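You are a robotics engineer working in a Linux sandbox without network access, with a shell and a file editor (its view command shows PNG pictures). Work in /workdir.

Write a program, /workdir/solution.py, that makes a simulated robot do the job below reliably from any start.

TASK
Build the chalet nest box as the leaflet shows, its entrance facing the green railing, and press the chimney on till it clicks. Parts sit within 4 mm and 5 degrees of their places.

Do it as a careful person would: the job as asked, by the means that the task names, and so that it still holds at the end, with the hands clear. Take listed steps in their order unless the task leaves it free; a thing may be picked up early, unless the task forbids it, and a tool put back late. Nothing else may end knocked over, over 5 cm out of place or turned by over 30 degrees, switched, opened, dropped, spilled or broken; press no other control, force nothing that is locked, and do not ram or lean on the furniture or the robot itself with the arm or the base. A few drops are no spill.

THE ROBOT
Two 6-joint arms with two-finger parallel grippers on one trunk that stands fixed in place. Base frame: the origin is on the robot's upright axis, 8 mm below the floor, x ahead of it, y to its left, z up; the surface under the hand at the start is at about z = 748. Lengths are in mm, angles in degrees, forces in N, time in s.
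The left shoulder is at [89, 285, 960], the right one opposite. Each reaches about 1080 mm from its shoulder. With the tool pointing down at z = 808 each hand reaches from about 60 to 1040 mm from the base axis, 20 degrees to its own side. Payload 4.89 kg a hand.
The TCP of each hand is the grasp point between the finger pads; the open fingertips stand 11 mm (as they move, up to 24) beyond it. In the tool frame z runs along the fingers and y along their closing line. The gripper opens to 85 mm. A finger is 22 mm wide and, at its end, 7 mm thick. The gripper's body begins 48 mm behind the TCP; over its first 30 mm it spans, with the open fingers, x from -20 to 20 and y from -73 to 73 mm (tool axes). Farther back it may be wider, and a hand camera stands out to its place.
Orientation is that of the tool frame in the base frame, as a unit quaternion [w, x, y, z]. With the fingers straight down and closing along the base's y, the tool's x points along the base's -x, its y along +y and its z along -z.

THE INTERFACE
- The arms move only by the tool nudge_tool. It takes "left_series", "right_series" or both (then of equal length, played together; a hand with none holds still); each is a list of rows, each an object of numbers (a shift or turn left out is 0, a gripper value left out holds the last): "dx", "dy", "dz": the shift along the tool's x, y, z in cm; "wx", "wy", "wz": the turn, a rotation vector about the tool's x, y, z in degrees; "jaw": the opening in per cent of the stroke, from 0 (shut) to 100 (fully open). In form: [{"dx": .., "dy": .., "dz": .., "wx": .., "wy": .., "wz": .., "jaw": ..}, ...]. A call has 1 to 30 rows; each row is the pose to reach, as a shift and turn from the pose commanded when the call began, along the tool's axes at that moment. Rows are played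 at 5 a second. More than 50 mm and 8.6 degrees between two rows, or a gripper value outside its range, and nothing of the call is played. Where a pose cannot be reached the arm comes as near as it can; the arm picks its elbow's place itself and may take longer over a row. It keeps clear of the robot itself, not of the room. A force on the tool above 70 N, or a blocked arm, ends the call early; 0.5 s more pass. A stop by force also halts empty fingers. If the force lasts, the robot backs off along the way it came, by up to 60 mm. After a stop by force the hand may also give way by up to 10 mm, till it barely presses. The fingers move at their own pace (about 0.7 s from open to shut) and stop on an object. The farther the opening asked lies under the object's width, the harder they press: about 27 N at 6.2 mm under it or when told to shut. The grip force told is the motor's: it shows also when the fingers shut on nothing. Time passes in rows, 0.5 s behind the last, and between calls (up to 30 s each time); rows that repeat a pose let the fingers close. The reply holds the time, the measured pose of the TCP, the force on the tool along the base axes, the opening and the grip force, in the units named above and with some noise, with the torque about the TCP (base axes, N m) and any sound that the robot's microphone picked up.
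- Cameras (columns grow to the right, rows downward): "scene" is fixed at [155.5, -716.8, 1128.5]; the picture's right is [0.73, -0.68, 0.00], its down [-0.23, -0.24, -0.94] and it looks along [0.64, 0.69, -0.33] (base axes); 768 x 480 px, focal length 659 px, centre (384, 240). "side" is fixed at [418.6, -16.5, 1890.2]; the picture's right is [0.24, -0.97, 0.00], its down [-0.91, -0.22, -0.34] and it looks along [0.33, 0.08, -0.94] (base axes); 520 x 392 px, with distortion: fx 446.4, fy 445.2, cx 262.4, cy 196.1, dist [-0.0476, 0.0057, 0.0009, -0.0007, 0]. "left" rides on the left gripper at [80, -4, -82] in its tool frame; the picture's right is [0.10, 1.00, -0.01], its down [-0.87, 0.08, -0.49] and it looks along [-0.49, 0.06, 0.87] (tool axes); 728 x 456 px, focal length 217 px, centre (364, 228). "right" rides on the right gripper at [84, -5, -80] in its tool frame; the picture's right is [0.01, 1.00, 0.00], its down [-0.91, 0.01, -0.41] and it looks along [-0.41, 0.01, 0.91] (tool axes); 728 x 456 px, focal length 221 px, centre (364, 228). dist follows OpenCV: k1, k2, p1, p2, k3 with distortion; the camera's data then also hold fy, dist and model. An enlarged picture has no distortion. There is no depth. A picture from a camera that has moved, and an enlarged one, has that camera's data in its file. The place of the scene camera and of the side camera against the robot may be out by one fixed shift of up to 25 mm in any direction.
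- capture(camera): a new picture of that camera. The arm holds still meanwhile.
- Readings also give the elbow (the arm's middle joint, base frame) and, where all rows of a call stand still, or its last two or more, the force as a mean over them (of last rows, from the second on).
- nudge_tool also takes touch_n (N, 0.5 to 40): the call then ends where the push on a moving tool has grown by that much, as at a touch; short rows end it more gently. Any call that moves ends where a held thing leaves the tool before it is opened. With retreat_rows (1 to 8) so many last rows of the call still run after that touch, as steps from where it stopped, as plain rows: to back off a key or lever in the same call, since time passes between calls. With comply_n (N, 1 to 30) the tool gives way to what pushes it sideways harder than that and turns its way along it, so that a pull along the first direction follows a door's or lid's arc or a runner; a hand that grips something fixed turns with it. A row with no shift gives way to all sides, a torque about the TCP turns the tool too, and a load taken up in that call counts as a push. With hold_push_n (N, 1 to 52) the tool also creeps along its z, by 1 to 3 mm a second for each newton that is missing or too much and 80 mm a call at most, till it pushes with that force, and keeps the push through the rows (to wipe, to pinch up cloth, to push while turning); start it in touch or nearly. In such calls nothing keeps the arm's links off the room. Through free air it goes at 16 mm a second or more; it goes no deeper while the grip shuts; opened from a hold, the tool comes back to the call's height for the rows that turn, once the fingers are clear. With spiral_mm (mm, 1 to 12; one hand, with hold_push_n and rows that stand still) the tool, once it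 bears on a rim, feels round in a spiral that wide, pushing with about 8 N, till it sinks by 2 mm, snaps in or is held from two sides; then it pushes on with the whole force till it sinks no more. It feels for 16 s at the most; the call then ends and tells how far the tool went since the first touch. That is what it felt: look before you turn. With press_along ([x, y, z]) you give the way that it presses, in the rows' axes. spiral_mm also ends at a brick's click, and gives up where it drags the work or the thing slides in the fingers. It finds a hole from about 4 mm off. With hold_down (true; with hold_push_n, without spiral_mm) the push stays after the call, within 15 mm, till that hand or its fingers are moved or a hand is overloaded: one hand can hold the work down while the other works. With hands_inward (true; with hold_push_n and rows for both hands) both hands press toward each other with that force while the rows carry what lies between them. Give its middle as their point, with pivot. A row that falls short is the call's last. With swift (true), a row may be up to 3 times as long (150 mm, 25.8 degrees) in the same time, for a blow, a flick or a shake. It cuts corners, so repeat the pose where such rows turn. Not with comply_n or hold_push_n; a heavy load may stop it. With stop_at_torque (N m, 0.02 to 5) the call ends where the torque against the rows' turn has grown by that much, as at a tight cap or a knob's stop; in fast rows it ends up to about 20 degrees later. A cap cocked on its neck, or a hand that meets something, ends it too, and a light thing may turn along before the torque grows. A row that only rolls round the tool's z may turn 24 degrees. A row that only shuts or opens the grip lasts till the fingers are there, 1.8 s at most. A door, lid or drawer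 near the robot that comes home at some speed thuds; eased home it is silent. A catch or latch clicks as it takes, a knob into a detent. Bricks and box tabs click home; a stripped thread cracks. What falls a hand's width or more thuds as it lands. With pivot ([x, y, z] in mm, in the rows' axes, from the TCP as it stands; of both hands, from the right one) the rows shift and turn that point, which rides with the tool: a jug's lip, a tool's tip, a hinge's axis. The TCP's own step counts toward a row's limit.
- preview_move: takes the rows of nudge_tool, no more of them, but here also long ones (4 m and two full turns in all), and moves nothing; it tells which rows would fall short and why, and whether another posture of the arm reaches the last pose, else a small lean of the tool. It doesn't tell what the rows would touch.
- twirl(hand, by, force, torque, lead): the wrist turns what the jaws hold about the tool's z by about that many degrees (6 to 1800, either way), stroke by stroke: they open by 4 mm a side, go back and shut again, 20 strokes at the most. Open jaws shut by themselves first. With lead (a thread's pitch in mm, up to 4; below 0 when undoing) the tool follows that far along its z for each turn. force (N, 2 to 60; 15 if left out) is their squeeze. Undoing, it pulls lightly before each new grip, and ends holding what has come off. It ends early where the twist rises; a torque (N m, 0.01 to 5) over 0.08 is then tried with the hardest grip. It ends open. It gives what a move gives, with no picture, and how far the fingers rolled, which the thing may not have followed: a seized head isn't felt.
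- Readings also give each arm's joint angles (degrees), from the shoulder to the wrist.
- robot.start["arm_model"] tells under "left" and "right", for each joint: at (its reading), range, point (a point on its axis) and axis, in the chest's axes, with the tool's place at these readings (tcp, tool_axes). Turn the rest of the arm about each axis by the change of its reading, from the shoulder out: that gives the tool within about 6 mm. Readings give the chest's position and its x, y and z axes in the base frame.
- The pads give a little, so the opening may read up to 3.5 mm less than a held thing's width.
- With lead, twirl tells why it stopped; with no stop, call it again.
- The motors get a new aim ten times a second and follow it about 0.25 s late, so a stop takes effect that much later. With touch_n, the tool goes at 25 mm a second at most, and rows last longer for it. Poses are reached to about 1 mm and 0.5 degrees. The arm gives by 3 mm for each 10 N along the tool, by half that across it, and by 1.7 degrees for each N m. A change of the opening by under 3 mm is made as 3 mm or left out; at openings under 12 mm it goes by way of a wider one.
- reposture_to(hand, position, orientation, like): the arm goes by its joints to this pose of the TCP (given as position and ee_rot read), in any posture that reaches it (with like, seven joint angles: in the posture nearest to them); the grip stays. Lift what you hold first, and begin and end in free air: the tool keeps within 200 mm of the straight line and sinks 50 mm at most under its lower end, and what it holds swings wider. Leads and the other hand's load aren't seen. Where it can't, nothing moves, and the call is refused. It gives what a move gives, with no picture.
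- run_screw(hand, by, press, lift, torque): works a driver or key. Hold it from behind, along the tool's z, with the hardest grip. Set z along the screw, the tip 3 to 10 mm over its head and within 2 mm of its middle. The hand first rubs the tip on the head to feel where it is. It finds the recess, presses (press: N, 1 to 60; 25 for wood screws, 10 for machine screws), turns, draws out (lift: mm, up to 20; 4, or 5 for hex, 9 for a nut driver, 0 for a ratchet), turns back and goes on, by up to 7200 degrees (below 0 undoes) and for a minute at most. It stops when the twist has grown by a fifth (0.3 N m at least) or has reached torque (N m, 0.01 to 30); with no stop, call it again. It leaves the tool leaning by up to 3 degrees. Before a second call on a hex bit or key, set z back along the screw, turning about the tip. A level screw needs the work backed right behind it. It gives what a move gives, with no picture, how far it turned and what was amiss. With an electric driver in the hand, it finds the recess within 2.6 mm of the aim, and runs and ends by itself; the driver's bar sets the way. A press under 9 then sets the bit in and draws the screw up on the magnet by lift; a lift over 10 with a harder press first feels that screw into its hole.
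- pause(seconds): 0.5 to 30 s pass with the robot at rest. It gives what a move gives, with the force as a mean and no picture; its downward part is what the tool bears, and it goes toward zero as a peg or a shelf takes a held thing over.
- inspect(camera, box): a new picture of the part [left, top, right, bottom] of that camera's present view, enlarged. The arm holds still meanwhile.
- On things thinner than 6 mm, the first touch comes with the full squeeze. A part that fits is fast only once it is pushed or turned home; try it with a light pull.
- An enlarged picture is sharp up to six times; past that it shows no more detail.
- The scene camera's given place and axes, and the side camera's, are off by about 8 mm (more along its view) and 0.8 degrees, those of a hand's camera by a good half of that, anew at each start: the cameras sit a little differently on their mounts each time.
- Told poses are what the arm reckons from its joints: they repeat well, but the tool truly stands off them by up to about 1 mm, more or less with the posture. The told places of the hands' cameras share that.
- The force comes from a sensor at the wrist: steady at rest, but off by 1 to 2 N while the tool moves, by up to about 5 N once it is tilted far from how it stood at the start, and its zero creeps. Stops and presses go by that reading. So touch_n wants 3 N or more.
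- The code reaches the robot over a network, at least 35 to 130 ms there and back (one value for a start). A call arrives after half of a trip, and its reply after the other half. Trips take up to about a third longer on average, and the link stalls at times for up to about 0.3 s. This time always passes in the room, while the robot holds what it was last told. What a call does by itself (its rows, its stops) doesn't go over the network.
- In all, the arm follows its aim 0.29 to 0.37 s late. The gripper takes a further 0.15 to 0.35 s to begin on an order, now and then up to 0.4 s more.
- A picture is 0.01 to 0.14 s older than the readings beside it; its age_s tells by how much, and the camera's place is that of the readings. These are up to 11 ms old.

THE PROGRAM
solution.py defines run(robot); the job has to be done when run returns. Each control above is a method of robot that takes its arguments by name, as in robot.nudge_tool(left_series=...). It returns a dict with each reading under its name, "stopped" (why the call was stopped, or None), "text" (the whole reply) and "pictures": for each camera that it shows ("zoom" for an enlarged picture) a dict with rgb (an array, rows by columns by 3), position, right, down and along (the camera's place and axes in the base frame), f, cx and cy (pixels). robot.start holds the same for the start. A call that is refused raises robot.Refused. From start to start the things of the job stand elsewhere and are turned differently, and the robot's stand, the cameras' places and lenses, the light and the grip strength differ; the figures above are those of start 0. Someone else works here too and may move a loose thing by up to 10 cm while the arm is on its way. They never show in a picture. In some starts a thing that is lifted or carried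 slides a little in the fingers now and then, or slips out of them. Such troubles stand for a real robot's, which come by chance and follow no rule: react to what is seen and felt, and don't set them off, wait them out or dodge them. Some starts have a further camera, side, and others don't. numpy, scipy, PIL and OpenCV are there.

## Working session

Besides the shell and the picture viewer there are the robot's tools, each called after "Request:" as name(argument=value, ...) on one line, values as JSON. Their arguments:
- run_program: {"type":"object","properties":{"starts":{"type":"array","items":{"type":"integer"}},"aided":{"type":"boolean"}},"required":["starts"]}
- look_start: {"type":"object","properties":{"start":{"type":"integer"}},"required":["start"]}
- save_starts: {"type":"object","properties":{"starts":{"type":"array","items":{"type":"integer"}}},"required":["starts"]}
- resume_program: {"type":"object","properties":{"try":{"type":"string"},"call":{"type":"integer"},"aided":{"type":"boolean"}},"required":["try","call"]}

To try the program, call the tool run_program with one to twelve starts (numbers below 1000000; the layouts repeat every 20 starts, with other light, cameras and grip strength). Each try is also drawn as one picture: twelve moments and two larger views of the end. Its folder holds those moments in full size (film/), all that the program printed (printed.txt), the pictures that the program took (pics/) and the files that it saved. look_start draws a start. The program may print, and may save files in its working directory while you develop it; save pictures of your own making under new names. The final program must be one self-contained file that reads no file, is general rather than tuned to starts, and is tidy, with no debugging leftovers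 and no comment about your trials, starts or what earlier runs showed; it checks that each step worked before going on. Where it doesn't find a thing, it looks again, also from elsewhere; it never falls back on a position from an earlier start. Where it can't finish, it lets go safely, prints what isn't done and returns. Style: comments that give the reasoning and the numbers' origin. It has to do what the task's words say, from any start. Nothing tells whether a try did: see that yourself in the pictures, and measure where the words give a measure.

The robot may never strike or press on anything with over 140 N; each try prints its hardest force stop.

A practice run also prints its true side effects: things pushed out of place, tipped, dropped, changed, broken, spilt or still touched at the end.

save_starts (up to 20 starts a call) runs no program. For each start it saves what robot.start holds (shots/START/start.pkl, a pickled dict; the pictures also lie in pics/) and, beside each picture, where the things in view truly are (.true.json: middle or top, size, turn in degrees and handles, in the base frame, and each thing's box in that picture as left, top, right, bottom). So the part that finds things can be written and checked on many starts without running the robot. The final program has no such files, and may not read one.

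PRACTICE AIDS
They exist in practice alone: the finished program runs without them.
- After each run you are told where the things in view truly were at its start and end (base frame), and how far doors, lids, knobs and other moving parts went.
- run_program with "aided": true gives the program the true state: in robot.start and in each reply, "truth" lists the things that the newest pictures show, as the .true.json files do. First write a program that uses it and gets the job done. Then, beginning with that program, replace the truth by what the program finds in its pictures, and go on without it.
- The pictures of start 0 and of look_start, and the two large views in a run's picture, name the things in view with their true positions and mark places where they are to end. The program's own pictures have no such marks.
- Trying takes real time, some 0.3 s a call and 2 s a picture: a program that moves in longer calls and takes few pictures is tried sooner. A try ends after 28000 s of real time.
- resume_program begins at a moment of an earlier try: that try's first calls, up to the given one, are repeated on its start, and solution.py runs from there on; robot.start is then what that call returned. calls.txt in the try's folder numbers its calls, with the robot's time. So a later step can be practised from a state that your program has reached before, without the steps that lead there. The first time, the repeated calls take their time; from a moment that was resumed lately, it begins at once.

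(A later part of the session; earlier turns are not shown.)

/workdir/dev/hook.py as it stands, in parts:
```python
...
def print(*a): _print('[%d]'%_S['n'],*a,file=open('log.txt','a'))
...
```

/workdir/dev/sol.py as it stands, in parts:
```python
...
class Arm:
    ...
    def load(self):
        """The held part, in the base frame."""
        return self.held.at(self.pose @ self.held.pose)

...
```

View /workdir/v/a.jpg

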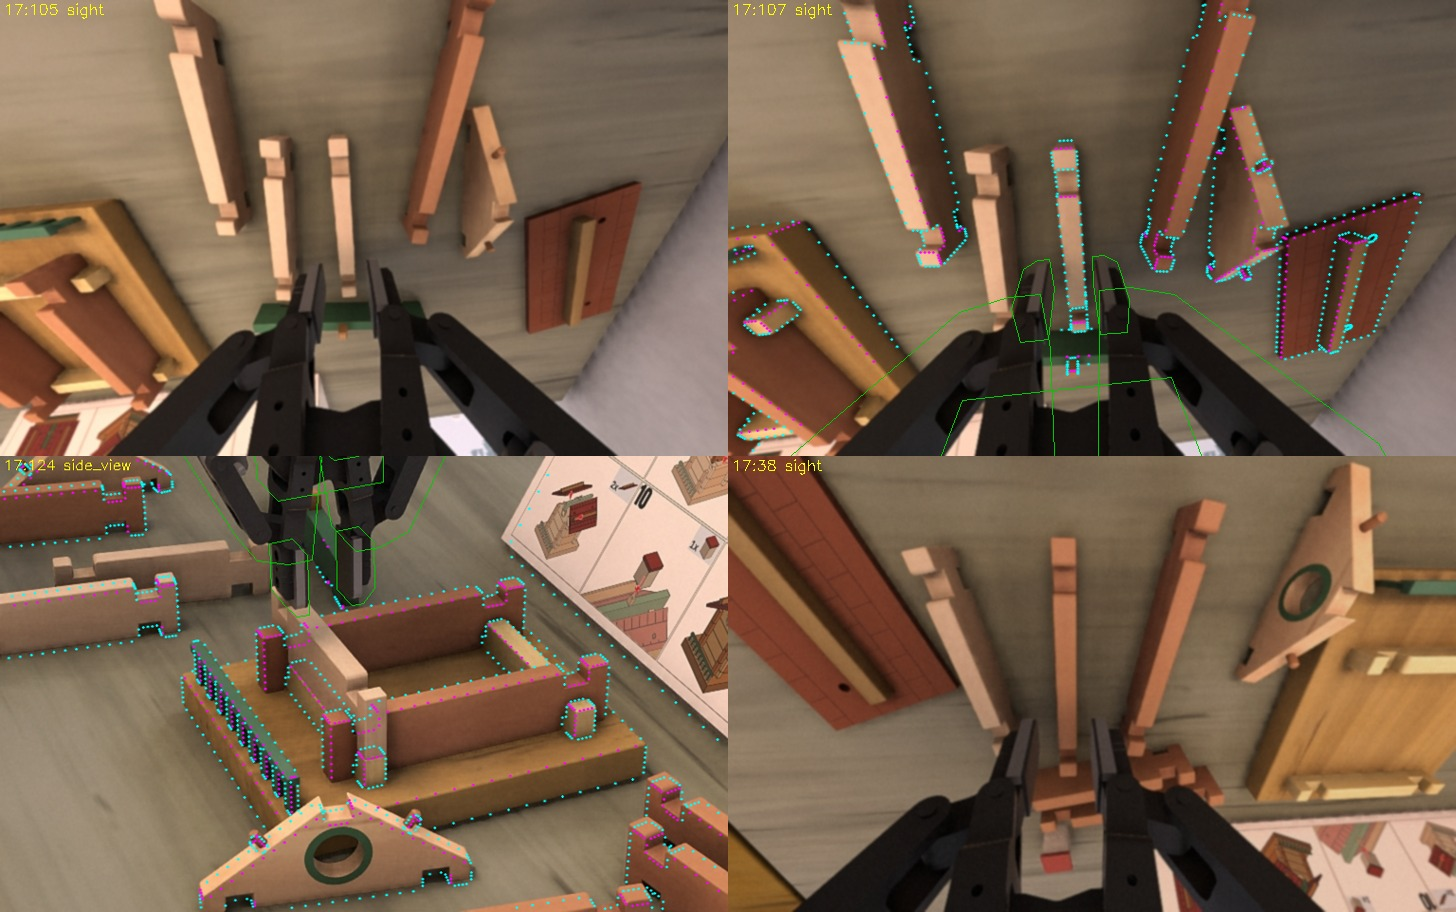

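```bash
cd /workdir && ls -d runs/*start17* ; cat dev/data.py dev/truth.py; ls dev; cat dev/t_det.py; cat src/40_search.py
```

```text
runs/021_start17
import sys; sys.path.insert(0,'/workdir/dev')
import json,glob,os
from sol import *
import sol
from truth import truth
def raw(f):
    d=json.load(open(f[:-4]+'.json')); d['rgb']=cv2.imread(f)[...,::-1].copy(); return d
def make_kit(s): return Kit(s).shapes
def true_bodies(T,kit,s):
    B=[]
    for t in T:
        n=t['name']; yaw=t['yaw']+(-90 if n in('nest box floor',) else 90 if n=='roof board' else 0); n=n.replace('nest box ','')
        sh=kit[n]; B.append(Body(n,sh,shift(*t['centre'][:2],t['foot_top_z'][0])@turn(z=yaw)@shift(-sh.middle[0],0,0)))
    return B
def true_scale(T):
    N={'nest box floor':[190,230],'long log':[180],'short log':[150],'ridge beam':[200]}
    return np.mean([t['size'][i]/v for t in {t['name']:t for t in T}.values() if t['name'] in N for i,v in enumerate(N[t['name']])])
def draw(p,B,k=1,hues=None):
    im=cv2.resize(np.clip(p.rgb[...,::-1],0,255).astype(np.uint8),None,fx=k,fy=k,interpolation=cv2.INTER_CUBIC)
    for b in B:
        i,pts,o,ol=b.shape.contour(apply(inverse(b.pose),p.eye)); pts=apply(b.pose,pts); s=p.shows(pts,[c for c in B if c is not b])
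        for uv,l in zip(p.project(pts[s])[0],ol[s]): cv2.circle(im,tuple(((uv+.5)*k*16-8).astype(int).tolist()),12,(255,255,0) if l else (255,0,255),-1,cv2.LINE_AA,4)
    for g in p.screens:
        for pr in g.shape.prisms:
            uv,d=p.project(apply(g.pose,pr.corners))
            if d.min()>5: cv2.polylines(im,[cv2.convexHull((uv*k).astype(np.int32))],True,(0,200,0))
    return im
RUNS=['runs/004_start19']+sorted(glob.glob('runs/005_start*'))
def load_run(d):
    n=int(d.split('start')[1]); cams={h:Camera() for h in HANDS}; P=[]
    st={}
    for h in HANDS:
        import pickle
        p=Picture(raw(f"{d}/pics/000_{h}.png"),cams[h]); pos=pickle.load(open(f'shots/{n%20}/start.pkl','rb'))[h+'_position']
        if n>19: q=json.load(open(f'{d}/pics/00{5 if h=="left" else 6}_{h}.json'))['position']; q0=json.load(open(f'{d}/pics/00{2 if h=="left" else 3}_{h}.json'))['position']; sg=SIDE[h]; oy=sg*(q[0]-700); ox=sg*(q[1]-q0[1]+oy); pos=p.told[:3,3]+[ox,-oy,1090-q0[2]]
        st[h]=inverse(p.told)@shift(*pos)@turn(y=180)
    g=gripper_shape(85); nz=0
    for f in sorted(glob.glob(d+'/pics/*.png')):
        b=os.path.basename(f)[:-4]; i,c=b.split('_')
        if i=='000' or c=='scene': continue
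        z=c=='zoom'
        if z: c=HANDS[nz//5]; nz+=1
        p=Picture(raw(f),cams[c]); p.screens=[Body('hand',g,p.told@st[c],2.5)]; p.hand=c; p.name=b; P.append(p)
    return n,cams,P
def load_cal(d):
    import pickle
    n,cams,P=load_run(d); c=pickle.load(open('dev/cal0.pkl','rb'))[d]
    for h in HANDS: cams[h].mount=c['mount'][h]; cams[h].grey=c['grey'][h]
    return n,cams,P
import json,glob,numpy as np
def truth(s):
    T={}
    for f in sorted(glob.glob(f'/workdir/shots/{s}/pics/*.true.json')):
        for t in json.load(open(f))['things']:
            T[(t['name'],tuple(t['centre']))]=t
    return list(T.values())
build.sh
c0.npy
cal0.pkl
cal0.py
collect.py
data.py
dims.py
dims2.py
drops.py
ed.py
film.py
grid.py
hook.py
huep.py
lay.py
mask.py
mini.py
mini2.py
mont.py
mos.py
o2.py
o3.py
ortho.py
reach.py
reach2.py
resume.py
room.py
rp.py
sfm.py
sm.py
sol.py
st_meas.py
t2.py
t_cand.py
t_det.py
t_far.py
t_find.py
t_lines.py
t_meas.py
t_meas2.py
t_occ.py
t_plan.py
t_route.py
t_sift.py
t_tab.py
test1.py
truth.py
w0.pkl
w1.pkl
w19.pkl
w2.pkl
w28.pkl
w3.pkl
zoomv.py
from rp import *
import time
def survey_pics(R):
    ns=[n for n in sorted(R.S) if not R.S[n]['scale']]
    first=min(n for n in R.S if R.S[n]['scale'])
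    B=R.bench(first); return B,[R.pic(n,B) for n in ns]
if __name__=='__main__':
  for a in sys.argv[1:]:
    R=Run(a); B,P=survey_pics(R); kit=B.kit
    T=true_bodies([t for t in truth(R.n%20) if t['name'].replace('nest box ','') in kit.shapes],kit.shapes,1)
    occ=Occupancy(P,B.table,B.furniture[:1])
    print(a,'missing',B.missing())
    for kind in ('plain gable',):
        sh=kit.shapes[kind]; C=occ.candidates(sh,resting(sh),20)
        for t in T:
            if 'gable' not in t.kind: continue
            t.pose[2,3]=B.table[2,3]
            oth=without(T,t)+B.furniture[:1]
            v=best_pictures(P,t,4); tf=fit(t,v,oth,ON_TABLE,(3,3,0,0,0,2))
            print(' ',t.kind,t.middle,'true sup %.2f %.2f'%(support(tf,v,B.furniture[:1]+B.box()),support(tf,v,oth)),'shade',ring_shade(tf,best_pictures(P,tf,10),oth,kit.scale),'ncand',len(C))
            for i,c in enumerate(C):
                d=as_six(inverse(t.pose)@c)
                if np.abs(d[:2]).max()<40:
                    b=fit(kit.body(kind,c),v,B.furniture[:1]+B.box(),ON_TABLE,(8,4,0,0,0,400/sh.radius)); print('    cand',i,d[[0,1,5]],'->',as_six(inverse(t.pose)@b.pose)[[0,1,5]],'%.2f'%support(b,v,B.furniture[:1]+B.box()))
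# ======================================================================================
# Finding things whose place is not known
# ======================================================================================

# The searched stretch of the base frame covers all that the arms can reach ahead of them.
MAP_CORNER, MAP_CELLS, CELL = np.array([100.0, -950.0]), (650, 1000), 2.0
LAYER = 10.0
TOLD_LEVEL = 748.0
MOUNT_DOUBT = np.array([5, 5, 7, 0.5, 0.5, 0.5])
SURE = 0.3    # a part that is there has a support of 0.5 to 0.9, one that is not has less than 0.2
BOX_SURE = 0.2    # many of the box's outlines have like wood behind them, so it scores less
FOUND = 0.45  # but the best of many wrong guesses comes to 0.4


def from_above(picture, image, height):
    """An image of the picture's size, laid on the map as if all of it lay at that height."""
    lens = np.array([[picture.focal, 0, picture.centre[0]], [0, picture.focal, picture.centre[1]], [0, 0, 1]])
    cells = np.array([[0, CELL, MAP_CORNER[0]], [CELL, 0, MAP_CORNER[1]], [0, 0, height], [0, 0, 1]])
    return cv2.warpPerspective(image, lens @ inverse(picture.pose)[:3] @ cells, MAP_CELLS[::-1],
                               flags=cv2.INTER_LINEAR | cv2.WARP_INVERSE_MAP)


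def open_view(picture, level, others=()):
    """1 at the pixels that look down on the table, at 25 degrees or more, past the fingers."""
    columns, rows = picture.size // 8
    pixels = lattice(np.arange(rows), np.arange(columns))[:, ::-1] * 8 + 3.5
    rays = picture.rays(pixels) @ picture.pose[:3, :3].T
    free = rays[:, 2] < -np.sin(np.radians(25))
    free[free] = picture.shows(picture.eye + rays[free] * (level - picture.eye[2]) / rays[free, 2:], others)
    return cv2.resize(free.reshape(rows, columns).astype(np.float32), tuple(picture.size.tolist())) ** 4


class Occupancy:
    """Where wood, red and green may be, in layers over the table.

    A cell is empty if a picture shows bare table through it.  A part of another colour in
    front of it tells nothing.
    """

    FAMILY = np.array([0, 0, 1, 2, -1])    # by COLOURS: both woods are one, white cannot be told

    def __init__(self, pictures, table, others=(), layers=6):
        self.table, level = table, table[2, 3]
        sums = np.zeros((layers, *MAP_CELLS, 4), np.float32)
        for picture in pictures:
            # Colours bleed by a few pixels; a part ends where its colour has faded to under a half.
            strength = np.linalg.norm(hue_of(picture.rgb) - picture.camera.grey, axis=2)
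            solid = ramp(strength - 0.45 * cv2.dilate(strength, np.ones((7, 7))), 0.05)
            pale, brown, red, green = solid * np.moveaxis(picture.likeness(picture.rgb[:, :, None], np.arange(4)), 2, 0)
            wood = np.maximum(pale, brown)
            image = np.dstack([wood, red, green, 1 - np.max([wood, red, green], 0)])
            image = (image * open_view(picture, level, others)[..., None]).astype(np.float32)
            for layer in range(layers):
                sums[layer] += from_above(picture, image, level + (layer + 0.5) * LAYER)
        for layer in sums:
            against = 3 * layer[..., 3:] + 0.1 * layer.sum(2, keepdims=True) + 0.05
            layer /= layer + against
        self.cells = sums[..., :3].copy()

    def at(self, spots, offsets, family):
        """The cells at map spots (n x 2) plus offsets (m x 3, mm; z from the table): n x m."""
        strides = np.array(self.cells.strides) // self.cells.itemsize
        layer = np.clip(offsets[:, 2] // LAYER, 0, len(self.cells) - 1)
        steps = np.c_[layer, np.rint(offsets[:, :2] / CELL), family].astype(int)
        return self.cells.take((spots @ strides[1:3])[:, None] + steps @ strides, mode="clip")

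    def candidates(self, shape, rest, known, count, slack=4.0):
        """Free poses at which the shape, resting so, is filled and has air round it; best first."""
        family = self.FAMILY[shape.skin_colour]
        points, normals = apply(rest, shape.skin), shape.skin_normal @ rest[:3, :3].T
        # Where few views see past it, a part seems up to 5 mm fatter; so the air is also probed farther out.
        dice = np.random.default_rng(0)
        inner = points - 0.7 * slack * normals
        outer = points + (slack + dice.uniform(1, 7, (len(points), 1))) * normals
        inside = dice.permutation(np.flatnonzero(family >= 0))
        around = (family >= 0) & (shape.distance(apply(inverse(rest), outer)) > 0.7 * slack)
        # Each side and each colour counts alike, however small: the ends tell long from short.
        sides = [np.flatnonzero(around & (normals[:, axis] * way > 0.55)) for axis in (0, 1) for way in (-1, 1)]
        sides = [dice.permutation(side)[:14] for side in sides if len(side)]
        fills = [inside[family[inside] == one] for one in np.unique(family[inside])]
        fills = [fill[:30] for fill in fills if len(fill) > 5]
        main = max(fills, key=len)
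        core = main[np.argsort(np.linalg.norm(inner[main, :2], axis=1))[[0, -1, -2, -3]]]
        stride = int(slack // 3)
        spots = lattice(*[np.arange(0, n, stride) for n in MAP_CELLS]).astype(int)
        spots = spots[self.at(spots, inner[core[:1]] * UP, family[core[:1]])[:, 0] > 0.3]
        on_table = (MAP_CORNER + spots * CELL - self.table[:2, 3]) @ self.table[:2, :2]
        spots = spots[(np.abs(on_table) < TABLE_HALF).all(1)]
        found = [np.zeros((0, 4))]
        for yaw in range(0, 360, 3):
            filled, empty = apply(turn(z=yaw), inner), apply(turn(z=yaw), outer)
            likely = spots[self.at(spots, filled[core], family[core]).mean(1) > 0.4]
            score = (np.mean([self.at(likely, filled[fill], family[fill]).mean(1) for fill in fills], 0)
                     - np.mean([self.at(likely, empty[side], family[side]).mean(1) for side in sides], 0))
            found.append(np.c_[score, MAP_CORNER + likely * CELL, np.full(len(likely), yaw)][score > 0.22])
        found, poses = np.vstack(found), []
        while len(found) and len(poses) < count:
            _, x, y, yaw = found[found[:, 0].argmax()]
            frame = shift(x, y, self.table[2, 3]) @ turn(z=yaw)
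            if not any(overlap(Body("trial", shape, frame @ rest), body, 0.3) for body in known):
                poses.append(frame @ rest)
            apart = np.abs((found[:, 1:3] - [x, y]) @ frame[:2, :2])
            found = found[(apart > [0.5 * shape.radius, 14]).any(1) | (np.abs(wrapped(2 * (found[:, 3] - yaw))) > 40)]
        return poses


def resting(shape, lean):
    """The shape's pose when it is turned so, with its middle over the origin and its foot at z = 0."""
    middle, foot = apply(lean, shape.middle), apply(lean, shape.corners)[:, 2].min()
    return shift(-middle[0], -middle[1], -foot) @ lean


def overlap(first, second, share=0.08):
    """Whether two bodies claim the same room, with more than that share of either."""
    return near(first, second) and any(
        (a.distance(apply(b.pose, b.shape.skin - 3 * b.shape.skin_normal)) < 0).mean() > share
        for a, b in ((first, second), (second, first)))


def near(first, second):
    return np.linalg.norm(first.middle - second.middle) < first.shape.radius + second.shape.radius


def without(bodies, body):
    return [other for other in bodies if other is not body]


def cameras_of(pictures):
    return list(dict.fromkeys(picture.camera for picture in pictures))


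def table_hue(pictures):
    """The commonest hue among the pixels that are neither dark nor strongly coloured."""
    rgb = np.vstack([picture.rgb[:picture.size[1] * 2 // 3:4, ::4].reshape(-1, 3) for picture in pictures])
    hues = hue_of(rgb[(rgb[:, 1] > 60) & (rgb.max(1) < 245)])
    grey = np.array([0.03, 0.07], np.float32)    # the table is a slightly warm grey
    for radius in (0.2, 0.12, 0.08, 0.05, 0.05):
        grey = np.median(hues[np.linalg.norm(hues - grey, axis=1) < radius], 0)
    return grey


def features(picture):
    """Rays (in the camera's axes) through a picture's marked points, and their descriptions."""
    grey = cv2.cvtColor(picture.rgb, cv2.COLOR_RGB2GRAY).astype(np.uint8)
    finder = cv2.SIFT_create(1200, contrastThreshold=0.012, enable_precise_upscale=True)
    points, looks = finder.detectAndCompute(grey, None)
    rays = picture.rays(np.array([point.pt for point in points]))
    free = picture.shows(apply(picture.pose, 300 * rays))
    return rays[free], np.sqrt(looks / looks.sum(1, keepdims=True))[free]


def calibrate(pictures):
    """Set the cameras' mounts so that rays to the same marks meet.

    A hand camera sits up to a centimetre off its told place, a joint has 0.8 mm of play.  The
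    wood's grain and the leaflet's print serve as marks, so nothing need be recognised yet.
    """
    marks, pairs = [features(picture) for picture in pictures], []
    for i, j in itertools.combinations(range(len(pictures)), 2):
        unlike = 1 - marks[i][1] @ marks[j][1].T
        mate, nearest = unlike.argmin(1), np.partition(unlike, 1, axis=1)
        sure = (nearest[:, 0] < 0.55 * nearest[:, 1]) & (unlike.argmin(0)[mate] == np.arange(len(mate)))
        pairs.append((np.tile([i, j], (sure.sum(), 1)), np.stack([marks[i][0][sure], marks[j][0][mate[sure]]], 1)))
    views, rays = map(np.concatenate, zip(*pairs))
    cameras = cameras_of(pictures)

    def misses(mounts):
        """Set the mounts, and tell by how many pixels the two rays of each pair pass each other."""
        for camera, mount in zip(cameras, mounts.reshape(-1, 6)):
            camera.mount = motion(mount)
        poses = np.array([picture.pose for picture in pictures])[views]
        eyes, ways = poses[..., :3, 3], np.einsum("...ij,...j->...i", poses[..., :3, :3], rays)
        normals = np.cross((eyes[:, 0] - eyes[:, 1])[:, None], ways)
        return pictures[0].focal * dot(normals[:, 0], ways[:, 1]) / np.linalg.norm(normals, axis=(1, 2))

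    firmness = np.tile(MOUNT_DOUBT, len(cameras)) ** -2.0
    mounts = np.zeros(len(firmness))
    for tolerance in (6, 4, 3, 2, 1.5, 1, 0.7, 0.5, 0.4, 0.4):
        miss = misses(mounts)
        rates = np.array([(misses(mounts + 0.001 * one) - miss) / 0.001 for one in np.eye(len(mounts))])
        weighted = rates * (tolerance / (tolerance ** 2 + miss ** 2)) ** 2
        mounts -= np.linalg.solve(weighted @ rates.T + np.diag(firmness), weighted @ miss + firmness * mounts)
    misses(mounts)


def table_level(pictures):
    """The height at which the grain of the bare table, seen from all sides, falls together."""
    grains = []
    for picture in pictures:
        logs = np.log(picture.rgb.mean(2) + 10)
        grain = np.clip(logs - cv2.GaussianBlur(logs, (0, 0), 4), -0.05, 0.05)
        bare = cv2.erode(picture.likeness(cv2.blur(picture.rgb, (3, 3)), COLOURS.index("grey")), np.ones((9, 9)))
        grains.append((grain * bare * open_view(picture, TOLD_LEVEL)).astype(np.float32))

    def agreement(level):
        return np.square(sum(from_above(picture, grain, level) for picture, grain in zip(pictures, grains))).sum()

    rough = max(TOLD_LEVEL + np.arange(-30, 25, 3), key=agreement)
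    return max(rough + np.arange(-2, 2.1, 0.5), key=agreement)


def adjust(pictures, bodies, kit, reaches):
    """Refine the mounts, the table's height, the kit's size and the parts' places together."""
    cameras = cameras_of(pictures)
    doubt = np.r_[5, 0.05, np.tile(MOUNT_DOUBT / 3, len(cameras)), np.tile([5, 5, 5], len(bodies))]
    drift = np.zeros(len(doubt))
    mounts, places = np.split(np.arange(2, len(doubt)), [6 * len(cameras)])
    mounts, places = mounts.reshape(-1, 6), places.reshape(-1, 3)
    for reach in reaches:
        edges, rates = [], []
        for body, place in zip(bodies, places):
            for found in edges_in(best_pictures(pictures, body, 8), body, without(bodies, body), reach):
                rate = np.zeros((found.count, len(doubt)))
                rate[:, [*place, 0]] = found.rates(body.pose)[:, [0, 1, 5, 2]]
                rate[:, 1] = dot(found.points - body.pose[:3, 3], found.outward)
                rate[:, mounts[cameras.index(found.picture.camera)]] = -found.rates(found.picture.pose)
                edges.append(found)
                rates.append(rate)
        change = settle(edges, rates, doubt, 0 * drift, drift, reach / np.array([3, 3, 4, 5]))
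        drift += change
        kit = Kit(kit.scale * (1 + change[1]))
        bodies = [kit.body(body.kind, body.pose @ shift(x, y, change[0]) @ turn(z=yaw))
                  for body, (x, y, yaw) in zip(bodies, change[places])]
        for camera, mount in zip(cameras, change[mounts]):
            camera.mount = camera.mount @ motion(mount)
    return bodies, kit


def find_floor(pictures, occupancy):
    """The floor, with the kit of its size, and how well the pictures bear it out."""
    kits, found = [Kit(scale) for scale in (1.0, 0.92, 0.96, 1.04, 1.08)], [(0, None, None)]
    for pose in occupancy.candidates(kits[0].shapes["floor"], shift(x=-15), [], 3, slack=12):
        views = best_pictures(pictures, kits[0].body("floor", pose), 4)
        for kit in kits:
            floor = fit(kit.body("floor", pose), views, [], [10, 10, 2, 0.01, 0.01, 10], (16, 16, 0, 0, 0, 6))
            found.append((support(floor, views, []), floor, kit))
        if max(one[0] for one in found) > 0.35:
            break
    return max(found, key=lambda one: one[0])


def ring_shade(gable, pictures, others, scale):
    """The red in the ring's place over the red beside it: about 1 if plain, 0.4 at the entrance."""
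    ratios = []
    for picture, way in itertools.product(pictures, (1, -1)):
        face = gable.pose @ shift(0, way * THICK[1] * scale, RING_HEIGHT * scale) @ turn(x=-90 * way)
        if dot(unit(picture.eye - face[:3, 3]), face[:3, 2]) > 0.25:
            spokes = np.array([turn(z=angle)[:3, 0] for angle in range(0, 360, 20)]) * scale
            ring, beside = apply(face, spokes * RING_RADIUS), apply(face, spokes * (RING_RADIUS + 8))
            seen = picture.shows(ring, others) & picture.shows(beside, others)
            reds = picture.sample(picture.project(np.array([ring, beside]))[0])[..., 0]
            ratios += list((reds[0] / (reds[1] + 1))[seen])
    return np.median(ratios) if len(ratios) > 5 else None


def credit(body, pictures, others):
    """Its support, made comparable between kinds and poses.

    The chimney's white shaft hardly stands out from the table.  A body that need not be level
    gains a little by that freedom alone.
    """
    level = np.abs(body.pose[2, :3]).max() > 0.999999
    return support(body, pictures, others) * (1.25 if body.kind == "chimney" else 1) - (0 if level else 0.04)


def likeliest(kit, body, pictures, others):
    """The body or, if that fits better, a part of like shape at its place; with its credit."""
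    rivals = [body]
    if body.kind.endswith(("log", "gable")):
        rivals += [fit(kit.body(kind, body.pose), pictures, others, ON_TABLE, (18, 3, 0, 0, 0, 2))
                   for kind in ("long log", "short log", "plain gable") if kit.shapes[kind] is not body.shape]
    return max(((credit(one, pictures, others), one) for one in rivals), key=lambda option: option[0])


def refit_standing(body, pictures, others):
    """Close neighbours may have drawn a fit off, along or across; so try farther in both ways."""
    for search in ((5, 16, 0, 0, 0, 8), (30, 3, 0, 0, 0, 2)):
        body = max(body, fit(body, pictures, others, ON_TABLE, search), key=lambda one: support(one, pictures, others))
    return body


def refit_leaning(body, pictures, others):
    """The fit of a part that may lean on something, or lie with one end on it."""
    for search in ((0, 10, 10, 30, 0, 0), (0, 0, 10, 0, 12, 0), (0, 10, 0, 0, 0, 12), (20, 3, 3, 0, 0, 0), (0, 4, 4, 16, 0, 0)):
        moved = fit_motion([body], pictures, others, body.pose @ shift(*body.shape.middle), FREE, search)
        body = max(body, body.at(moved @ body.pose), key=lambda one: credit(one, pictures, others))
    return body


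def guesses_on_table(occupancy, pictures, known, body, rolls, count):
    """The body at the likeliest poses at which it rests on the table, rolled by one of those angles."""
    for roll in rolls:
        for pose in occupancy.candidates(body.shape, resting(body.shape, turn(x=roll)), known, count):
            guess = body.at(pose)
            views = best_pictures(pictures, guess, 4)
            for yaw in (0, 180) if body.kind == "roof board" or roll else (0,):
                yield fit(body.at(turned_about(guess.middle, yaw * UP, pose)), views, known, ON_TABLE,
                          (9, 9, 0, 0, 0, 400 / body.shape.radius))


def sift(guesses, pictures, kit, wanted, known, fallen):
    """The guesses that hold good.  The best are taken first; what they hide no longer counts against the others."""
    trials = [(support(body, views, known), body, views)
              for body in guesses for views in [best_pictures(pictures, body, 4)]]
    found, wanted, refitted = [], list(wanted), []
    while trials and wanted:
        trials.sort(key=lambda trial: -trial[0])
        rough = [trial for trial in trials[:6 if fallen else 1] if trial[1] not in refitted and trial[0] > SURE / 2]
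        score, body, views = (rough or trials)[0]
        trials = [trial for trial in trials if trial[1] is not body]
        if rough:
            body = refit_standing(body, views, known + found)
            body = refit_leaning(body, views, known + found) if fallen else body
            score, body = likeliest(kit, body, views, known + found)
            refitted.append(body)
            trials.append((score, body, views))
            continue
        if score < FOUND:
            break
        if "gable" in body.kind:
            shade = ring_shade(body, best_pictures(pictures, body, 10), known + found, kit.scale)
            if shade is None:
                continue
            body.kind = "entrance gable" if shade < 0.8 else "plain gable"
        if "log" in body.kind and tilt(body.pose) > 90:    # a log is the same either way up
            body.pose = body.pose @ shift(z=body.shape.high[2]) @ turn(x=180)
        if (body.kind in wanted and well_seen(body, views, known + found)
                and not any(overlap(body, other) for other in known + found)):
            wanted.remove(body.kind)
            found.append(body)
            trials = [(credit(one, views, known + found) if near(one, body) else score, one, views)
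                      for score, one, views in trials if not overlap(one, body)]
    return found


def samples(kit, kinds):
    """One body of each shape among those kinds."""
    return [kit.body(kind, np.eye(4)) for kind in sorted({kind.replace("entrance", "plain") for kind in kinds})]


def find_standing(pictures, occupancy, kit, wanted, known):
    guesses = [guess for body in samples(kit, wanted)
               for guess in guesses_on_table(occupancy, pictures, known, body, (0,), 25)]
    return sift(guesses, pictures, kit, wanted, known, fallen=False)


# The furniture, measured in the pictures: half the table top's depth and width; a wall stands
# 18 mm beyond its left end, and the balcony's rail, 300 mm higher, 45 mm beyond its far edge.
TABLE_HALF = np.array([394.0, 639.0])
WALL_Y, RAIL_X, RAIL_Z = 657.0, 439.0, 305.0


def to_table_edge(table, points):
    return (TABLE_HALF - np.abs(apply(inverse(table), points)[:, :2])).min()


def find_table(pictures, level):
    """The pose of the table top's middle, x away from the robot: the best-edged rectangle."""
    slopes, seen = np.zeros((2, *MAP_CELLS, 3), np.float32), np.zeros(MAP_CELLS, np.float32)
    for picture in pictures:
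        logs = cv2.GaussianBlur(from_above(picture, np.log(picture.rgb + 20), level), (0, 0), 2)
        valid = cv2.erode(from_above(picture, open_view(picture, level), level), np.ones((13, 13)))
        seen += valid
        # Slopes of what is not at this height lie elsewhere in each picture, and average out.
        slopes += np.array(np.gradient(logs, axis=(0, 1))) * valid[..., None]
    slopes /= seen[..., None] + 1
    middle = np.array(MAP_CELLS) / 2
    half_x, half_y = (TABLE_HALF / CELL).astype(int)
    best = (-1, None)
    for yaw in np.arange(-30, 30.1, 0.75):
        axes = turn(z=yaw)[:2, :2]
        warp = cv2.getRotationMatrix2D(tuple(middle[::-1]), -yaw, 1)
        along_x, along_y = (cv2.warpAffine(np.minimum(np.abs(np.tensordot(axis.astype(np.float32), slopes, 1)).sum(2), 0.08),
                                           warp, MAP_CELLS[::-1]) for axis in axes.T)
        long_sides = np.pad(cv2.blur(along_x, (2 * half_y, 1), borderType=cv2.BORDER_CONSTANT), ((half_x, half_x), (0, 0)))
        ends = np.pad(cv2.blur(along_y, (1, 2 * half_x), borderType=cv2.BORDER_CONSTANT), ((0, 0), (half_y, half_y)))
        score = (np.sqrt(np.abs([long_sides[:-2 * half_x], long_sides[2 * half_x:],
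                                 ends[:, :-2 * half_y], ends[:, 2 * half_y:]]))).sum(0)
        if score.max() > best[0]:
            cell = middle + axes @ (np.unravel_index(score.argmax(), score.shape) - middle)
            best = (score.max(), shift(*(MAP_CORNER + cell * CELL), level) @ turn(z=yaw))
    return best[1]


def find_leaflet(pictures, table):
    """It leans at 60 degrees behind the table's middle, and is about an A3 sheet: 420 by 297 mm."""
    def fitted(size, pose, search):
        sheet = Shape([block((0, 297 * size), (-210 * size, 210 * size), (-3, 0), "white", pose=turn(y=-60))])
        return fit(Body("leaflet", sheet, pose), pictures, [], ON_TABLE, search)

    best = functools.partial(max, key=lambda one: support(one, pictures, []))
    rough = best(fitted(0.97, table @ shift(200, y), (30, 25, 0, 0, 0, 6)) for y in range(-120, 121, 40))
    return best(fitted(size, rough.pose, (3, 40, 0, 0, 0, 0)) for size in np.arange(0.92, 1.08, 0.01))


def furniture_at(table, leaflet):
    """What the arms have to keep off."""
    room = Shape([block((-900, 900), (WALL_Y, WALL_Y + 300), (-100, 2000)),
                  block((RAIL_X, RAIL_X + 300), (-2000, 2000), (-100, RAIL_Z))], visible=False)
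    top = Shape([block((-TABLE_HALF[0], TABLE_HALF[0]), (-2000, TABLE_HALF[1]), (-300, 0))], visible=False)
    x, y, z = leaflet.shape.high
    stand = Shape([Prism([(0, 0), (x, z + 5), (200, 0)], (-y, y), "white")])
    return [Body("leaflet", stand, leaflet.pose, 3), Body("wall and rail", room, table), Body("table", top, table)]
```

Request:
save_starts(starts=[100,101,102,103,104,105,106,107,108,109,110,111,112,113,114,115,116,117,118,119])

```text
shots/100: start.pkl, pics/000_scene.true.json, pics/000_right.true.json, pics/000_left.true.json, pics/000_side.true.json
shots/101: start.pkl, pics/000_scene.true.json, pics/000_right.true.json, pics/000_left.true.json, pics/000_side.true.json
shots/102: start.pkl, pics/000_scene.true.json, pics/000_right.true.json, pics/000_left.true.json, pics/000_side.true.json
shots/103: start.pkl, pics/000_scene.true.json, pics/000_right.true.json, pics/000_left.true.json, pics/000_side.true.json
shots/104: start.pkl, pics/000_scene.true.json, pics/000_right.true.json, pics/000_left.true.json, pics/000_side.true.json
shots/105: start.pkl, pics/000_scene.true.json, pics/000_right.true.json, pics/000_left.true.json, pics/000_side.true.json
shots/106: start.pkl, pics/000_scene.true.json, pics/000_right.true.json, pics/000_left.true.json, pics/000_side.true.json
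shots/107: start.pkl, pics/000_scene.true.json, pics/000_right.true.json, pics/000_left.true.json, pics/000_side.true.json
shots/108: start.pkl, pics/000_scene.true.json, pics/000_right.true.json, pics/000_left.true.json, pics/000_side.true.json
shots/109: start.pkl, pics/000_scene.true.json, pics/000_right.true.json, pics/000_left.true.json, pics/000_side.true.json
shots/110: start.pkl, pics/000_scene.true.json, pics/000_right.true.json, pics/000_left.true.json, pics/000_side.true.json
shots/111: start.pkl, pics/000_scene.true.json, pics/000_right.true.json, pics/000_left.true.json, pics/000_side.true.json
shots/112: start.pkl, pics/000_scene.true.json, pics/000_right.true.json, pics/000_left.true.json, pics/000_side.true.json
shots/113: start.pkl, pics/000_scene.true.json, pics/000_right.true.json, pics/000_left.true.json, pics/000_side.true.json
shots/114: start.pkl, pics/000_scene.true.json, pics/000_right.true.json, pics/000_left.true.json, pics/000_side.true.json
shots/115: start.pkl, pics/000_scene.true.json, pics/000_right.true.json, pics/000_left.true.json, pics/000_side.true.json
shots/116: start.pkl, pics/000_scene.true.json, pics/000_right.true.json, pics/000_left.true.json, pics/000_side.true.json
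shots/117: start.pkl, pics/000_scene.true.json, pics/000_right.true.json, pics/000_left.true.json, pics/000_side.true.json
shots/118: start.pkl, pics/000_scene.true.json, pics/000_right.true.json, pics/000_left.true.json, pics/000_side.true.json
shots/119: start.pkl, pics/000_scene.true.json, pics/000_right.true.json, pics/000_left.true.json, pics/000_side.true.json
```

```bash
cd /workdir && cat dev/huep.py; ls runs | tr '\n' ' '; ls shots/100/pics; python -c "
import json;print(json.load(open('shots/100/pics/000_left.true.json'))['things'][:2])"
```

```text
import pickle,numpy as np,cv2
o=pickle.load(open('dev/cal0.pkl','rb')); im=np.full((1000,1100,3),255,np.uint8)
C=dict(pale=(0,200,200),gable=(200,150,0),sill=(200,0,200),orange=(0,128,255),tan=(30,70,120),ochre=(255,0,0),red=(0,0,255),cap=(120,0,160),green=(0,160,0),stone=(100,100,100))
f=lambda v:(int(400+v[0]*550),int(850-v[1]*550))
for a in np.arange(-.6,1.5,.2): cv2.line(im,f((a,-1)),f((a,2)),(220,)*3); cv2.line(im,f((-1,a)),f((2,a)),(220,)*3); cv2.putText(im,'%.1f'%a,f((a,-.24)),0,.4,0); cv2.putText(im,'%.1f'%a,f((-.7,a)),0,.4,0)
A={}
for d,r in o.items():
    for k,acc in r['hu'].items():
        for (c,up),v in acc.items():
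            if len(v)>5: m=np.median(v,0); A.setdefault((c,up),[]).append(m); cv2.circle(im,f(m),3,C[c],-1 if up else 1)
for i,(c,col) in enumerate(C.items()): cv2.putText(im,c,(60,20+20*i),0,.6,col,2)
for k,v in sorted(A.items()): print(k[0],int(k[1]),np.mean(v,0).round(2),np.std(v,0).round(2),np.max(v,0)[2].round())
cv2.imwrite('v/a.png',im)
002_start0 003_start0 004_start19 005_start0 005_start1 005_start2 005_start28 005_start29 005_start3 005_start30 005_start31 005_start4 005_start5 005_start6 005_start7 006_start0 007_start1 007_start4 008_start0 008_start1 008_start10 008_start14 008_start2 008_start3 008_start6 008_start8 009_start3 010_start1 011_start6 012_start0 012_start3 012_start4 012_start8 013_start0 014_start0 014_start3 015_start3 016_start3 017_start3 018_start10 018_start11 018_start14 018_start2 018_start3 018_start4 018_start6 018_start8 019_start10 020_start1 020_start10 020_start12 020_start13 020_start5 020_start7 020_start8 020_start9 021_start15 021_start16 021_start17 021_start18 021_start19 021_start24 021_start30 021_start31 000_left.json
000_left.png
000_left.true.json
000_right.json
000_right.png
000_right.true.json
000_scene.json
000_scene.png
000_scene.true.json
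000_side.json
000_side.png
000_side.true.json
[{'name': 'nest box floor', 'centre': [713.0, 55.0, 773.0], 'size': [187.0, 226.0, 51.0], 'yaw': -113.0, 'tilt': 0, 'foot_top_z': [748.0, 799.0], 'box': [99, 104, 274, 286]}, {'name': 'long log', 'centre': [769.0, 200.0, 767.0], 'size': [177.0, 14.0, 39.0], 'yaw': -10.0, 'tilt': 0, 'foot_top_z': [748.0, 787.0], 'box': [278, 195, 303, 303]}]
```

Request:
save_starts(starts=[120,121,122,123,124,125,126,127,128,129,130,131,132,133,134,135,136,137,138,139])

```text
shots/120: start.pkl, pics/000_scene.true.json, pics/000_right.true.json, pics/000_left.true.json, pics/000_side.true.json
shots/121: start.pkl, pics/000_scene.true.json, pics/000_right.true.json, pics/000_left.true.json, pics/000_side.true.json
shots/122: start.pkl, pics/000_scene.true.json, pics/000_right.true.json, pics/000_left.true.json, pics/000_side.true.json
shots/123: start.pkl, pics/000_scene.true.json, pics/000_right.true.json, pics/000_left.true.json, pics/000_side.true.json
shots/124: start.pkl, pics/000_scene.true.json, pics/000_right.true.json, pics/000_left.true.json, pics/000_side.true.json
shots/125: start.pkl, pics/000_scene.true.json, pics/000_right.true.json, pics/000_left.true.json, pics/000_side.true.json
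shots/126: start.pkl, pics/000_scene.true.json, pics/000_right.true.json, pics/000_left.true.json, pics/000_side.true.json
shots/127: start.pkl, pics/000_scene.true.json, pics/000_right.true.json, pics/000_left.true.json, pics/000_side.true.json
shots/128: start.pkl, pics/000_scene.true.json, pics/000_right.true.json, pics/000_left.true.json, pics/000_side.true.json
shots/129: start.pkl, pics/000_scene.true.json, pics/000_right.true.json, pics/000_left.true.json, pics/000_side.true.json
shots/130: start.pkl, pics/000_scene.true.json, pics/000_right.true.json, pics/000_left.true.json, pics/000_side.true.json
shots/131: start.pkl, pics/000_scene.true.json, pics/000_right.true.json, pics/000_left.true.json, pics/000_side.true.json
shots/132: start.pkl, pics/000_scene.true.json, pics/000_right.true.json, pics/000_left.true.json, pics/000_side.true.json
shots/133: start.pkl, pics/000_scene.true.json, pics/000_right.true.json, pics/000_left.true.json, pics/000_side.true.json
shots/134: start.pkl, pics/000_scene.true.json, pics/000_right.true.json, pics/000_left.true.json, pics/000_side.true.json
shots/135: start.pkl, pics/000_scene.true.json, pics/000_right.true.json, pics/000_left.true.json, pics/000_side.true.json
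shots/136: start.pkl, pics/000_scene.true.json, pics/000_right.true.json, pics/000_left.true.json, pics/000_side.true.json
shots/137: start.pkl, pics/000_scene.true.json, pics/000_right.true.json, pics/000_left.true.json, pics/000_side.true.json
shots/138: start.pkl, pics/000_scene.true.json, pics/000_right.true.json, pics/000_left.true.json, pics/000_side.true.json
shots/139: start.pkl, pics/000_scene.true.json, pics/000_right.true.json, pics/000_left.true.json, pics/000_side.true.json
```

Request:
save_starts(starts=[140,141,142,143,144,145,146,147,148,149,150,151,152,153,154,155,156,157,158,159])

```text
shots/140: start.pkl, pics/000_scene.true.json, pics/000_right.true.json, pics/000_left.true.json, pics/000_side.true.json
shots/141: start.pkl, pics/000_scene.true.json, pics/000_right.true.json, pics/000_left.true.json, pics/000_side.true.json
shots/142: start.pkl, pics/000_scene.true.json, pics/000_right.true.json, pics/000_left.true.json, pics/000_side.true.json
shots/143: start.pkl, pics/000_scene.true.json, pics/000_right.true.json, pics/000_left.true.json, pics/000_side.true.json
shots/144: start.pkl, pics/000_scene.true.json, pics/000_right.true.json, pics/000_left.true.json, pics/000_side.true.json
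shots/145: start.pkl, pics/000_scene.true.json, pics/000_right.true.json, pics/000_left.true.json, pics/000_side.true.json
shots/146: start.pkl, pics/000_scene.true.json, pics/000_right.true.json, pics/000_left.true.json, pics/000_side.true.json
shots/147: start.pkl, pics/000_scene.true.json, pics/000_right.true.json, pics/000_left.true.json, pics/000_side.true.json
shots/148: start.pkl, pics/000_scene.true.json, pics/000_right.true.json, pics/000_left.true.json, pics/000_side.true.json
shots/149: start.pkl, pics/000_scene.true.json, pics/000_right.true.json, pics/000_left.true.json, pics/000_side.true.json
shots/150: start.pkl, pics/000_scene.true.json, pics/000_right.true.json, pics/000_left.true.json, pics/000_side.true.json
shots/151: start.pkl, pics/000_scene.true.json, pics/000_right.true.json, pics/000_left.true.json, pics/000_side.true.json
shots/152: start.pkl, pics/000_scene.true.json, pics/000_right.true.json, pics/000_left.true.json, pics/000_side.true.json
shots/153: start.pkl, pics/000_scene.true.json, pics/000_right.true.json, pics/000_left.true.json, pics/000_side.true.json
shots/154: start.pkl, pics/000_scene.true.json, pics/000_right.true.json, pics/000_left.true.json, pics/000_side.true.json
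shots/155: start.pkl, pics/000_scene.true.json, pics/000_right.true.json, pics/000_left.true.json, pics/000_side.true.json
shots/156: start.pkl, pics/000_scene.true.json, pics/000_right.true.json, pics/000_left.true.json, pics/000_side.true.json
shots/157: start.pkl, pics/000_scene.true.json, pics/000_right.true.json, pics/000_left.true.json, pics/000_side.true.json
shots/158: start.pkl, pics/000_scene.true.json, pics/000_right.true.json, pics/000_left.true.json, pics/000_side.true.json
shots/159: start.pkl, pics/000_scene.true.json, pics/000_right.true.json, pics/000_left.true.json, pics/000_side.true.json
```

Request:
save_starts(starts=[160,161,162,163,164,165,166,167,168,169,170,171,172,173,174,175,176,177,178,179])

```text
shots/160: start.pkl, pics/000_scene.true.json, pics/000_right.true.json, pics/000_left.true.json, pics/000_side.true.json
shots/161: start.pkl, pics/000_scene.true.json, pics/000_right.true.json, pics/000_left.true.json, pics/000_side.true.json
shots/162: start.pkl, pics/000_scene.true.json, pics/000_right.true.json, pics/000_left.true.json, pics/000_side.true.json
shots/163: start.pkl, pics/000_scene.true.json, pics/000_right.true.json, pics/000_left.true.json, pics/000_side.true.json
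shots/164: start.pkl, pics/000_scene.true.json, pics/000_right.true.json, pics/000_left.true.json, pics/000_side.true.json
shots/165: start.pkl, pics/000_scene.true.json, pics/000_right.true.json, pics/000_left.true.json, pics/000_side.true.json
shots/166: start.pkl, pics/000_scene.true.json, pics/000_right.true.json, pics/000_left.true.json, pics/000_side.true.json
shots/167: start.pkl, pics/000_scene.true.json, pics/000_right.true.json, pics/000_left.true.json, pics/000_side.true.json
shots/168: start.pkl, pics/000_scene.true.json, pics/000_right.true.json, pics/000_left.true.json, pics/000_side.true.json
shots/169: start.pkl, pics/000_scene.true.json, pics/000_right.true.json, pics/000_left.true.json, pics/000_side.true.json
shots/170: start.pkl, pics/000_scene.true.json, pics/000_right.true.json, pics/000_left.true.json, pics/000_side.true.json
shots/171: start.pkl, pics/000_scene.true.json, pics/000_right.true.json, pics/000_left.true.json, pics/000_side.true.json
shots/172: start.pkl, pics/000_scene.true.json, pics/000_right.true.json, pics/000_left.true.json, pics/000_side.true.json
shots/173: start.pkl, pics/000_scene.true.json, pics/000_right.true.json, pics/000_left.true.json, pics/000_side.true.json
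shots/174: start.pkl, pics/000_scene.true.json, pics/000_right.true.json, pics/000_left.true.json, pics/000_side.true.json
shots/175: start.pkl, pics/000_scene.true.json, pics/000_right.true.json, pics/000_left.true.json, pics/000_side.true.json
shots/176: start.pkl, pics/000_scene.true.json, pics/000_right.true.json, pics/000_left.true.json, pics/000_side.true.json
shots/177: start.pkl, pics/000_scene.true.json, pics/000_right.true.json, pics/000_left.true.json, pics/000_side.true.json
shots/178: start.pkl, pics/000_scene.true.json, pics/000_right.true.json, pics/000_left.true.json, pics/000_side.true.json
shots/179: start.pkl, pics/000_scene.true.json, pics/000_right.true.json, pics/000_left.true.json, pics/000_side.true.json
```

```bash
cd /workdir && sed -n 60,259p src/10_geometry.py
```

```text
def unit(vectors):
    return vectors / np.maximum(np.linalg.norm(vectors, axis=-1, keepdims=True), 1e-9)


def dot(a, b):
    return np.einsum("...i,...i->...", a, b)


def swing(a, b):
    """The rotation vector that takes direction a to direction b by the shortest way."""
    axis = np.cross(a, b)
    return unit(axis) * np.degrees(np.arctan2(np.linalg.norm(axis), np.dot(a, b)))


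def tilt(pose):
    """By how much the pose's z leans from the upright."""
    return np.degrees(np.arccos(np.clip(pose[2, 2], -1, 1)))


def heading(vector):
    return np.degrees(np.arctan2(vector[1], vector[0]))


def wrapped(angle):
    return (angle + 180.0) % 360.0 - 180.0


def lattice(*axes):
    return np.stack(np.meshgrid(*axes, indexing="ij"), -1).reshape(-1, len(axes)).astype(float)


# ======================================================================================
# Shapes: unions of convex prisms, with the edges and faces that a camera can see
# ======================================================================================


class Prism:
    """A convex outline in (x, z), drawn out along y, with edges rounded by `rounding`."""

    def __init__(self, outline, span, colour=None, rounding=0.0, pose=np.eye(4)):
        outline = np.array(outline, float)
        count = len(outline)
        self.colour, self.rounding = colour, rounding
        near, far = (apply(pose, np.insert(outline, 1, y, axis=1)) for y in span)
        self.corners = np.vstack([near, far])
        self.faces = [np.array([near[i], near[(i + 1) % count], far[(i + 1) % count], far[i]])
                      for i in range(count)] + [near, far]
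        planes = []
        for face in self.faces:
            normal = unit(np.cross(face[1] - face[0], face[2] - face[1]))
            normal *= np.sign(normal @ (face[0] - self.corners.mean(0)))
            planes.append(np.r_[normal, -normal @ face[0]])
        self.planes = np.array(planes)
        normals = self.planes[:, :3]
        self.edges = []
        for i in range(count):
            j = (i + 1) % count
            self.edges += [(near[i], near[j], normals[i], normals[-2]),
                           (far[i], far[j], normals[i], normals[-1]),
                           (near[j], far[j], normals[i], normals[j])]


def block(xs, ys, zs, colour=None, rounding=0.0, pose=np.eye(4)):
    outline = [(xs[0], zs[0]), (xs[1], zs[0]), (xs[1], zs[1]), (xs[0], zs[1])]
    return Prism(outline, ys, colour, rounding, pose)


class Shape:
    """Prisms and flat circles (pose with z out of the face, radius, colour round about)."""

    def __init__(self, prisms, circles=(), visible=True):
        self.prisms = prisms
        most = max(len(prism.planes) for prism in prisms)
        self.planes = np.array([np.resize(prism.planes, (most, 4)) for prism in prisms], np.float32)
        self.corners = np.vstack([prism.corners for prism in prisms])
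        self.low, self.high = self.corners.min(0), self.corners.max(0)
        self.middle = (self.low + self.high) / 2
        self.radius = np.linalg.norm(self.high - self.middle)
        if visible:
            self._sample_edges(circles)
            self._sample_faces()

    def _heights(self, points):
        """How far each point lies outside each plane: prisms x faces x points."""
        return self.planes[..., :3] @ np.asarray(points, np.float32).T + self.planes[..., 3:]

    def distance(self, points):
        """A lower bound of the distance to the shape, below 0 inside it."""
        return self._heights(points).max(1).min(0)

    def blocks(self, eye, points, margin):
        """Whether the shape, grown by the margin, lies between the eye and each point."""
        rays = points - eye
        with np.errstate(divide="ignore", invalid="ignore"):
            a, b = (self.low - margin - eye) / rays, (self.high + margin - eye) / rays
            hit = np.maximum(np.minimum(a, b).max(1), 0) < np.minimum(np.maximum(a, b).min(1), 1)
            if hit.any():
                start, end = self._heights(eye[None]) - margin, self._heights(points[hit]) - margin
                cut = start / (start - end)
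                enter = np.where(start >= end, cut, 0).max(1, initial=0)
                leave = np.where(start < end, cut, 1).min(1, initial=1)
                hit[hit] = (enter < leave).any(0)
        return hit

    def _sample_edges(self, circles):
        """Points along the edges, each with its tangent and the normals of its two faces."""
        rows = []
        for prism in self.prisms:
            alike = Shape([p for p in self.prisms if p.colour == prism.colour], visible=False)
            for start, end, first, second in prism.edges:
                length = np.linalg.norm(end - start)
                if length < 5:
                    continue
                # Short edges are sampled more densely: they alone fix a part along its length.
                count = int(round(1.3 * np.sqrt(length - 3)))
                tangent = (end - start) / length
                points = start + np.outer(1.5 + (np.arange(count) + 0.5) / count * (length - 3), tangent)
                probes = [points + 0.3 * way for way in (first - second, second - first, first + second)]
                free = np.array([self.distance(probe) > 0 for probe in probes])
                seam = np.any([alike.distance(probe) <= 0 for probe in probes], 0)
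                for point, open_ in zip(points[~seam], free.T[~seam]):
                    if open_.all():
                        faces, rounding = (first, second, first + second), prism.rounding
                    elif open_[0] != open_[1]:    # where it stands on something of another colour
                        faces, rounding = ((first, first, second) if open_[0] else (second, second, first)), 0
                    else:
                        continue
                    rows.append((point, tangent, *faces, rounding, COLOURS.index(prism.colour)))
        for pose, radius, colour in circles:
            for angle in np.arange(0, 360, 24):
                spoke = pose @ turn(z=angle)
                rows.append((apply(spoke, [radius, 0, 0]), spoke[:3, 1], spoke[:3, 2], spoke[:3, 2],
                             -spoke[:3, 0], 0, COLOURS.index(colour)))
        (self.edge, self.tangent, self.first, self.second, self.outward, self.rounding,
         self.edge_colour) = map(np.array, zip(*rows))

    def _sample_faces(self):
        """Points on the open faces, clear of their edges, with normal and colour."""
        rows = []
        for prism in self.prisms:
            for face, plane in zip(prism.faces, prism.planes):
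                along = unit(face[1] - face[0])
                axes = np.array([along, np.cross(plane[:3], along)])
                flat = (face - face[0]) @ axes.T
                size = np.ptp(flat, axis=0)
                counts = np.maximum(np.sqrt(size) * 0.8 - 0.8, 1).astype(int)
                grid = lattice(*[(np.arange(n) + 0.5) / n for n in counts]) * size + flat.min(0)
                points = face[0] + grid @ axes
                rim = np.sort(points @ prism.planes[:, :3].T + prism.planes[:, 3], 1)[:, -2]
                for point in points[(rim < -1.6) & (self.distance(points + plane[:3]) > 0.5)]:
                    rows.append((point, plane[:3], COLOURS.index(prism.colour)))
        self.skin, self.skin_normal, self.skin_colour = map(np.array, zip(*rows))

    def contour(self, eye):
        """The edges that face the eye: sample numbers, points, outward ways, which are outlines.

        A rounded edge shows where the line of sight grazes it, or, with both of its faces in
        view, half way round.
        """
        sight = unit(eye - self.edge)
        facing = np.array([dot(self.first, sight), dot(self.second, sight)])
        outward = unit(np.cross(self.tangent, sight))
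        outward *= np.where(dot(outward, self.outward) < 0, -1, 1)[:, None]
        both = self.first + self.second
        cosine = dot(self.first, self.second)
        outline = (facing.min(0) < 0.04) | (cosine > 0.999)
        rim = np.where(outline[:, None], outward, unit(both))
        points = self.edge + self.rounding[:, None] * (rim - both / (1 + cosine)[:, None])
        seen = np.flatnonzero((facing.max(0) > 0.08) & (np.abs(dot(self.tangent, sight)) < 0.95))
        seen = seen[~self.blocks(eye, self.edge[seen] + 0.4 * unit(both[seen]), 0.0)]
        return seen, points[seen], outward[seen], outline[seen]


class Body:
    """A shape at a pose."""

    def __init__(self, kind, shape, pose, margin=0.8):
        self.kind, self.shape, self.pose = kind, shape, pose
        self.margin = margin    # edges that it all but hides are not used either

    def at(self, pose):
        return Body(self.kind, self.shape, pose, self.margin)

    @property
    def middle(self):
        return apply(self.pose, self.shape.middle)

    @property
    def corners(self):
        return apply(self.pose, self.shape.corners)

    def distance(self, points):
        return self.shape.distance(apply(inverse(self.pose), points))

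    def hides(self, eye, points):
        back = inverse(self.pose)
        return self.shape.blocks(apply(back, eye), apply(back, points), self.margin)
```

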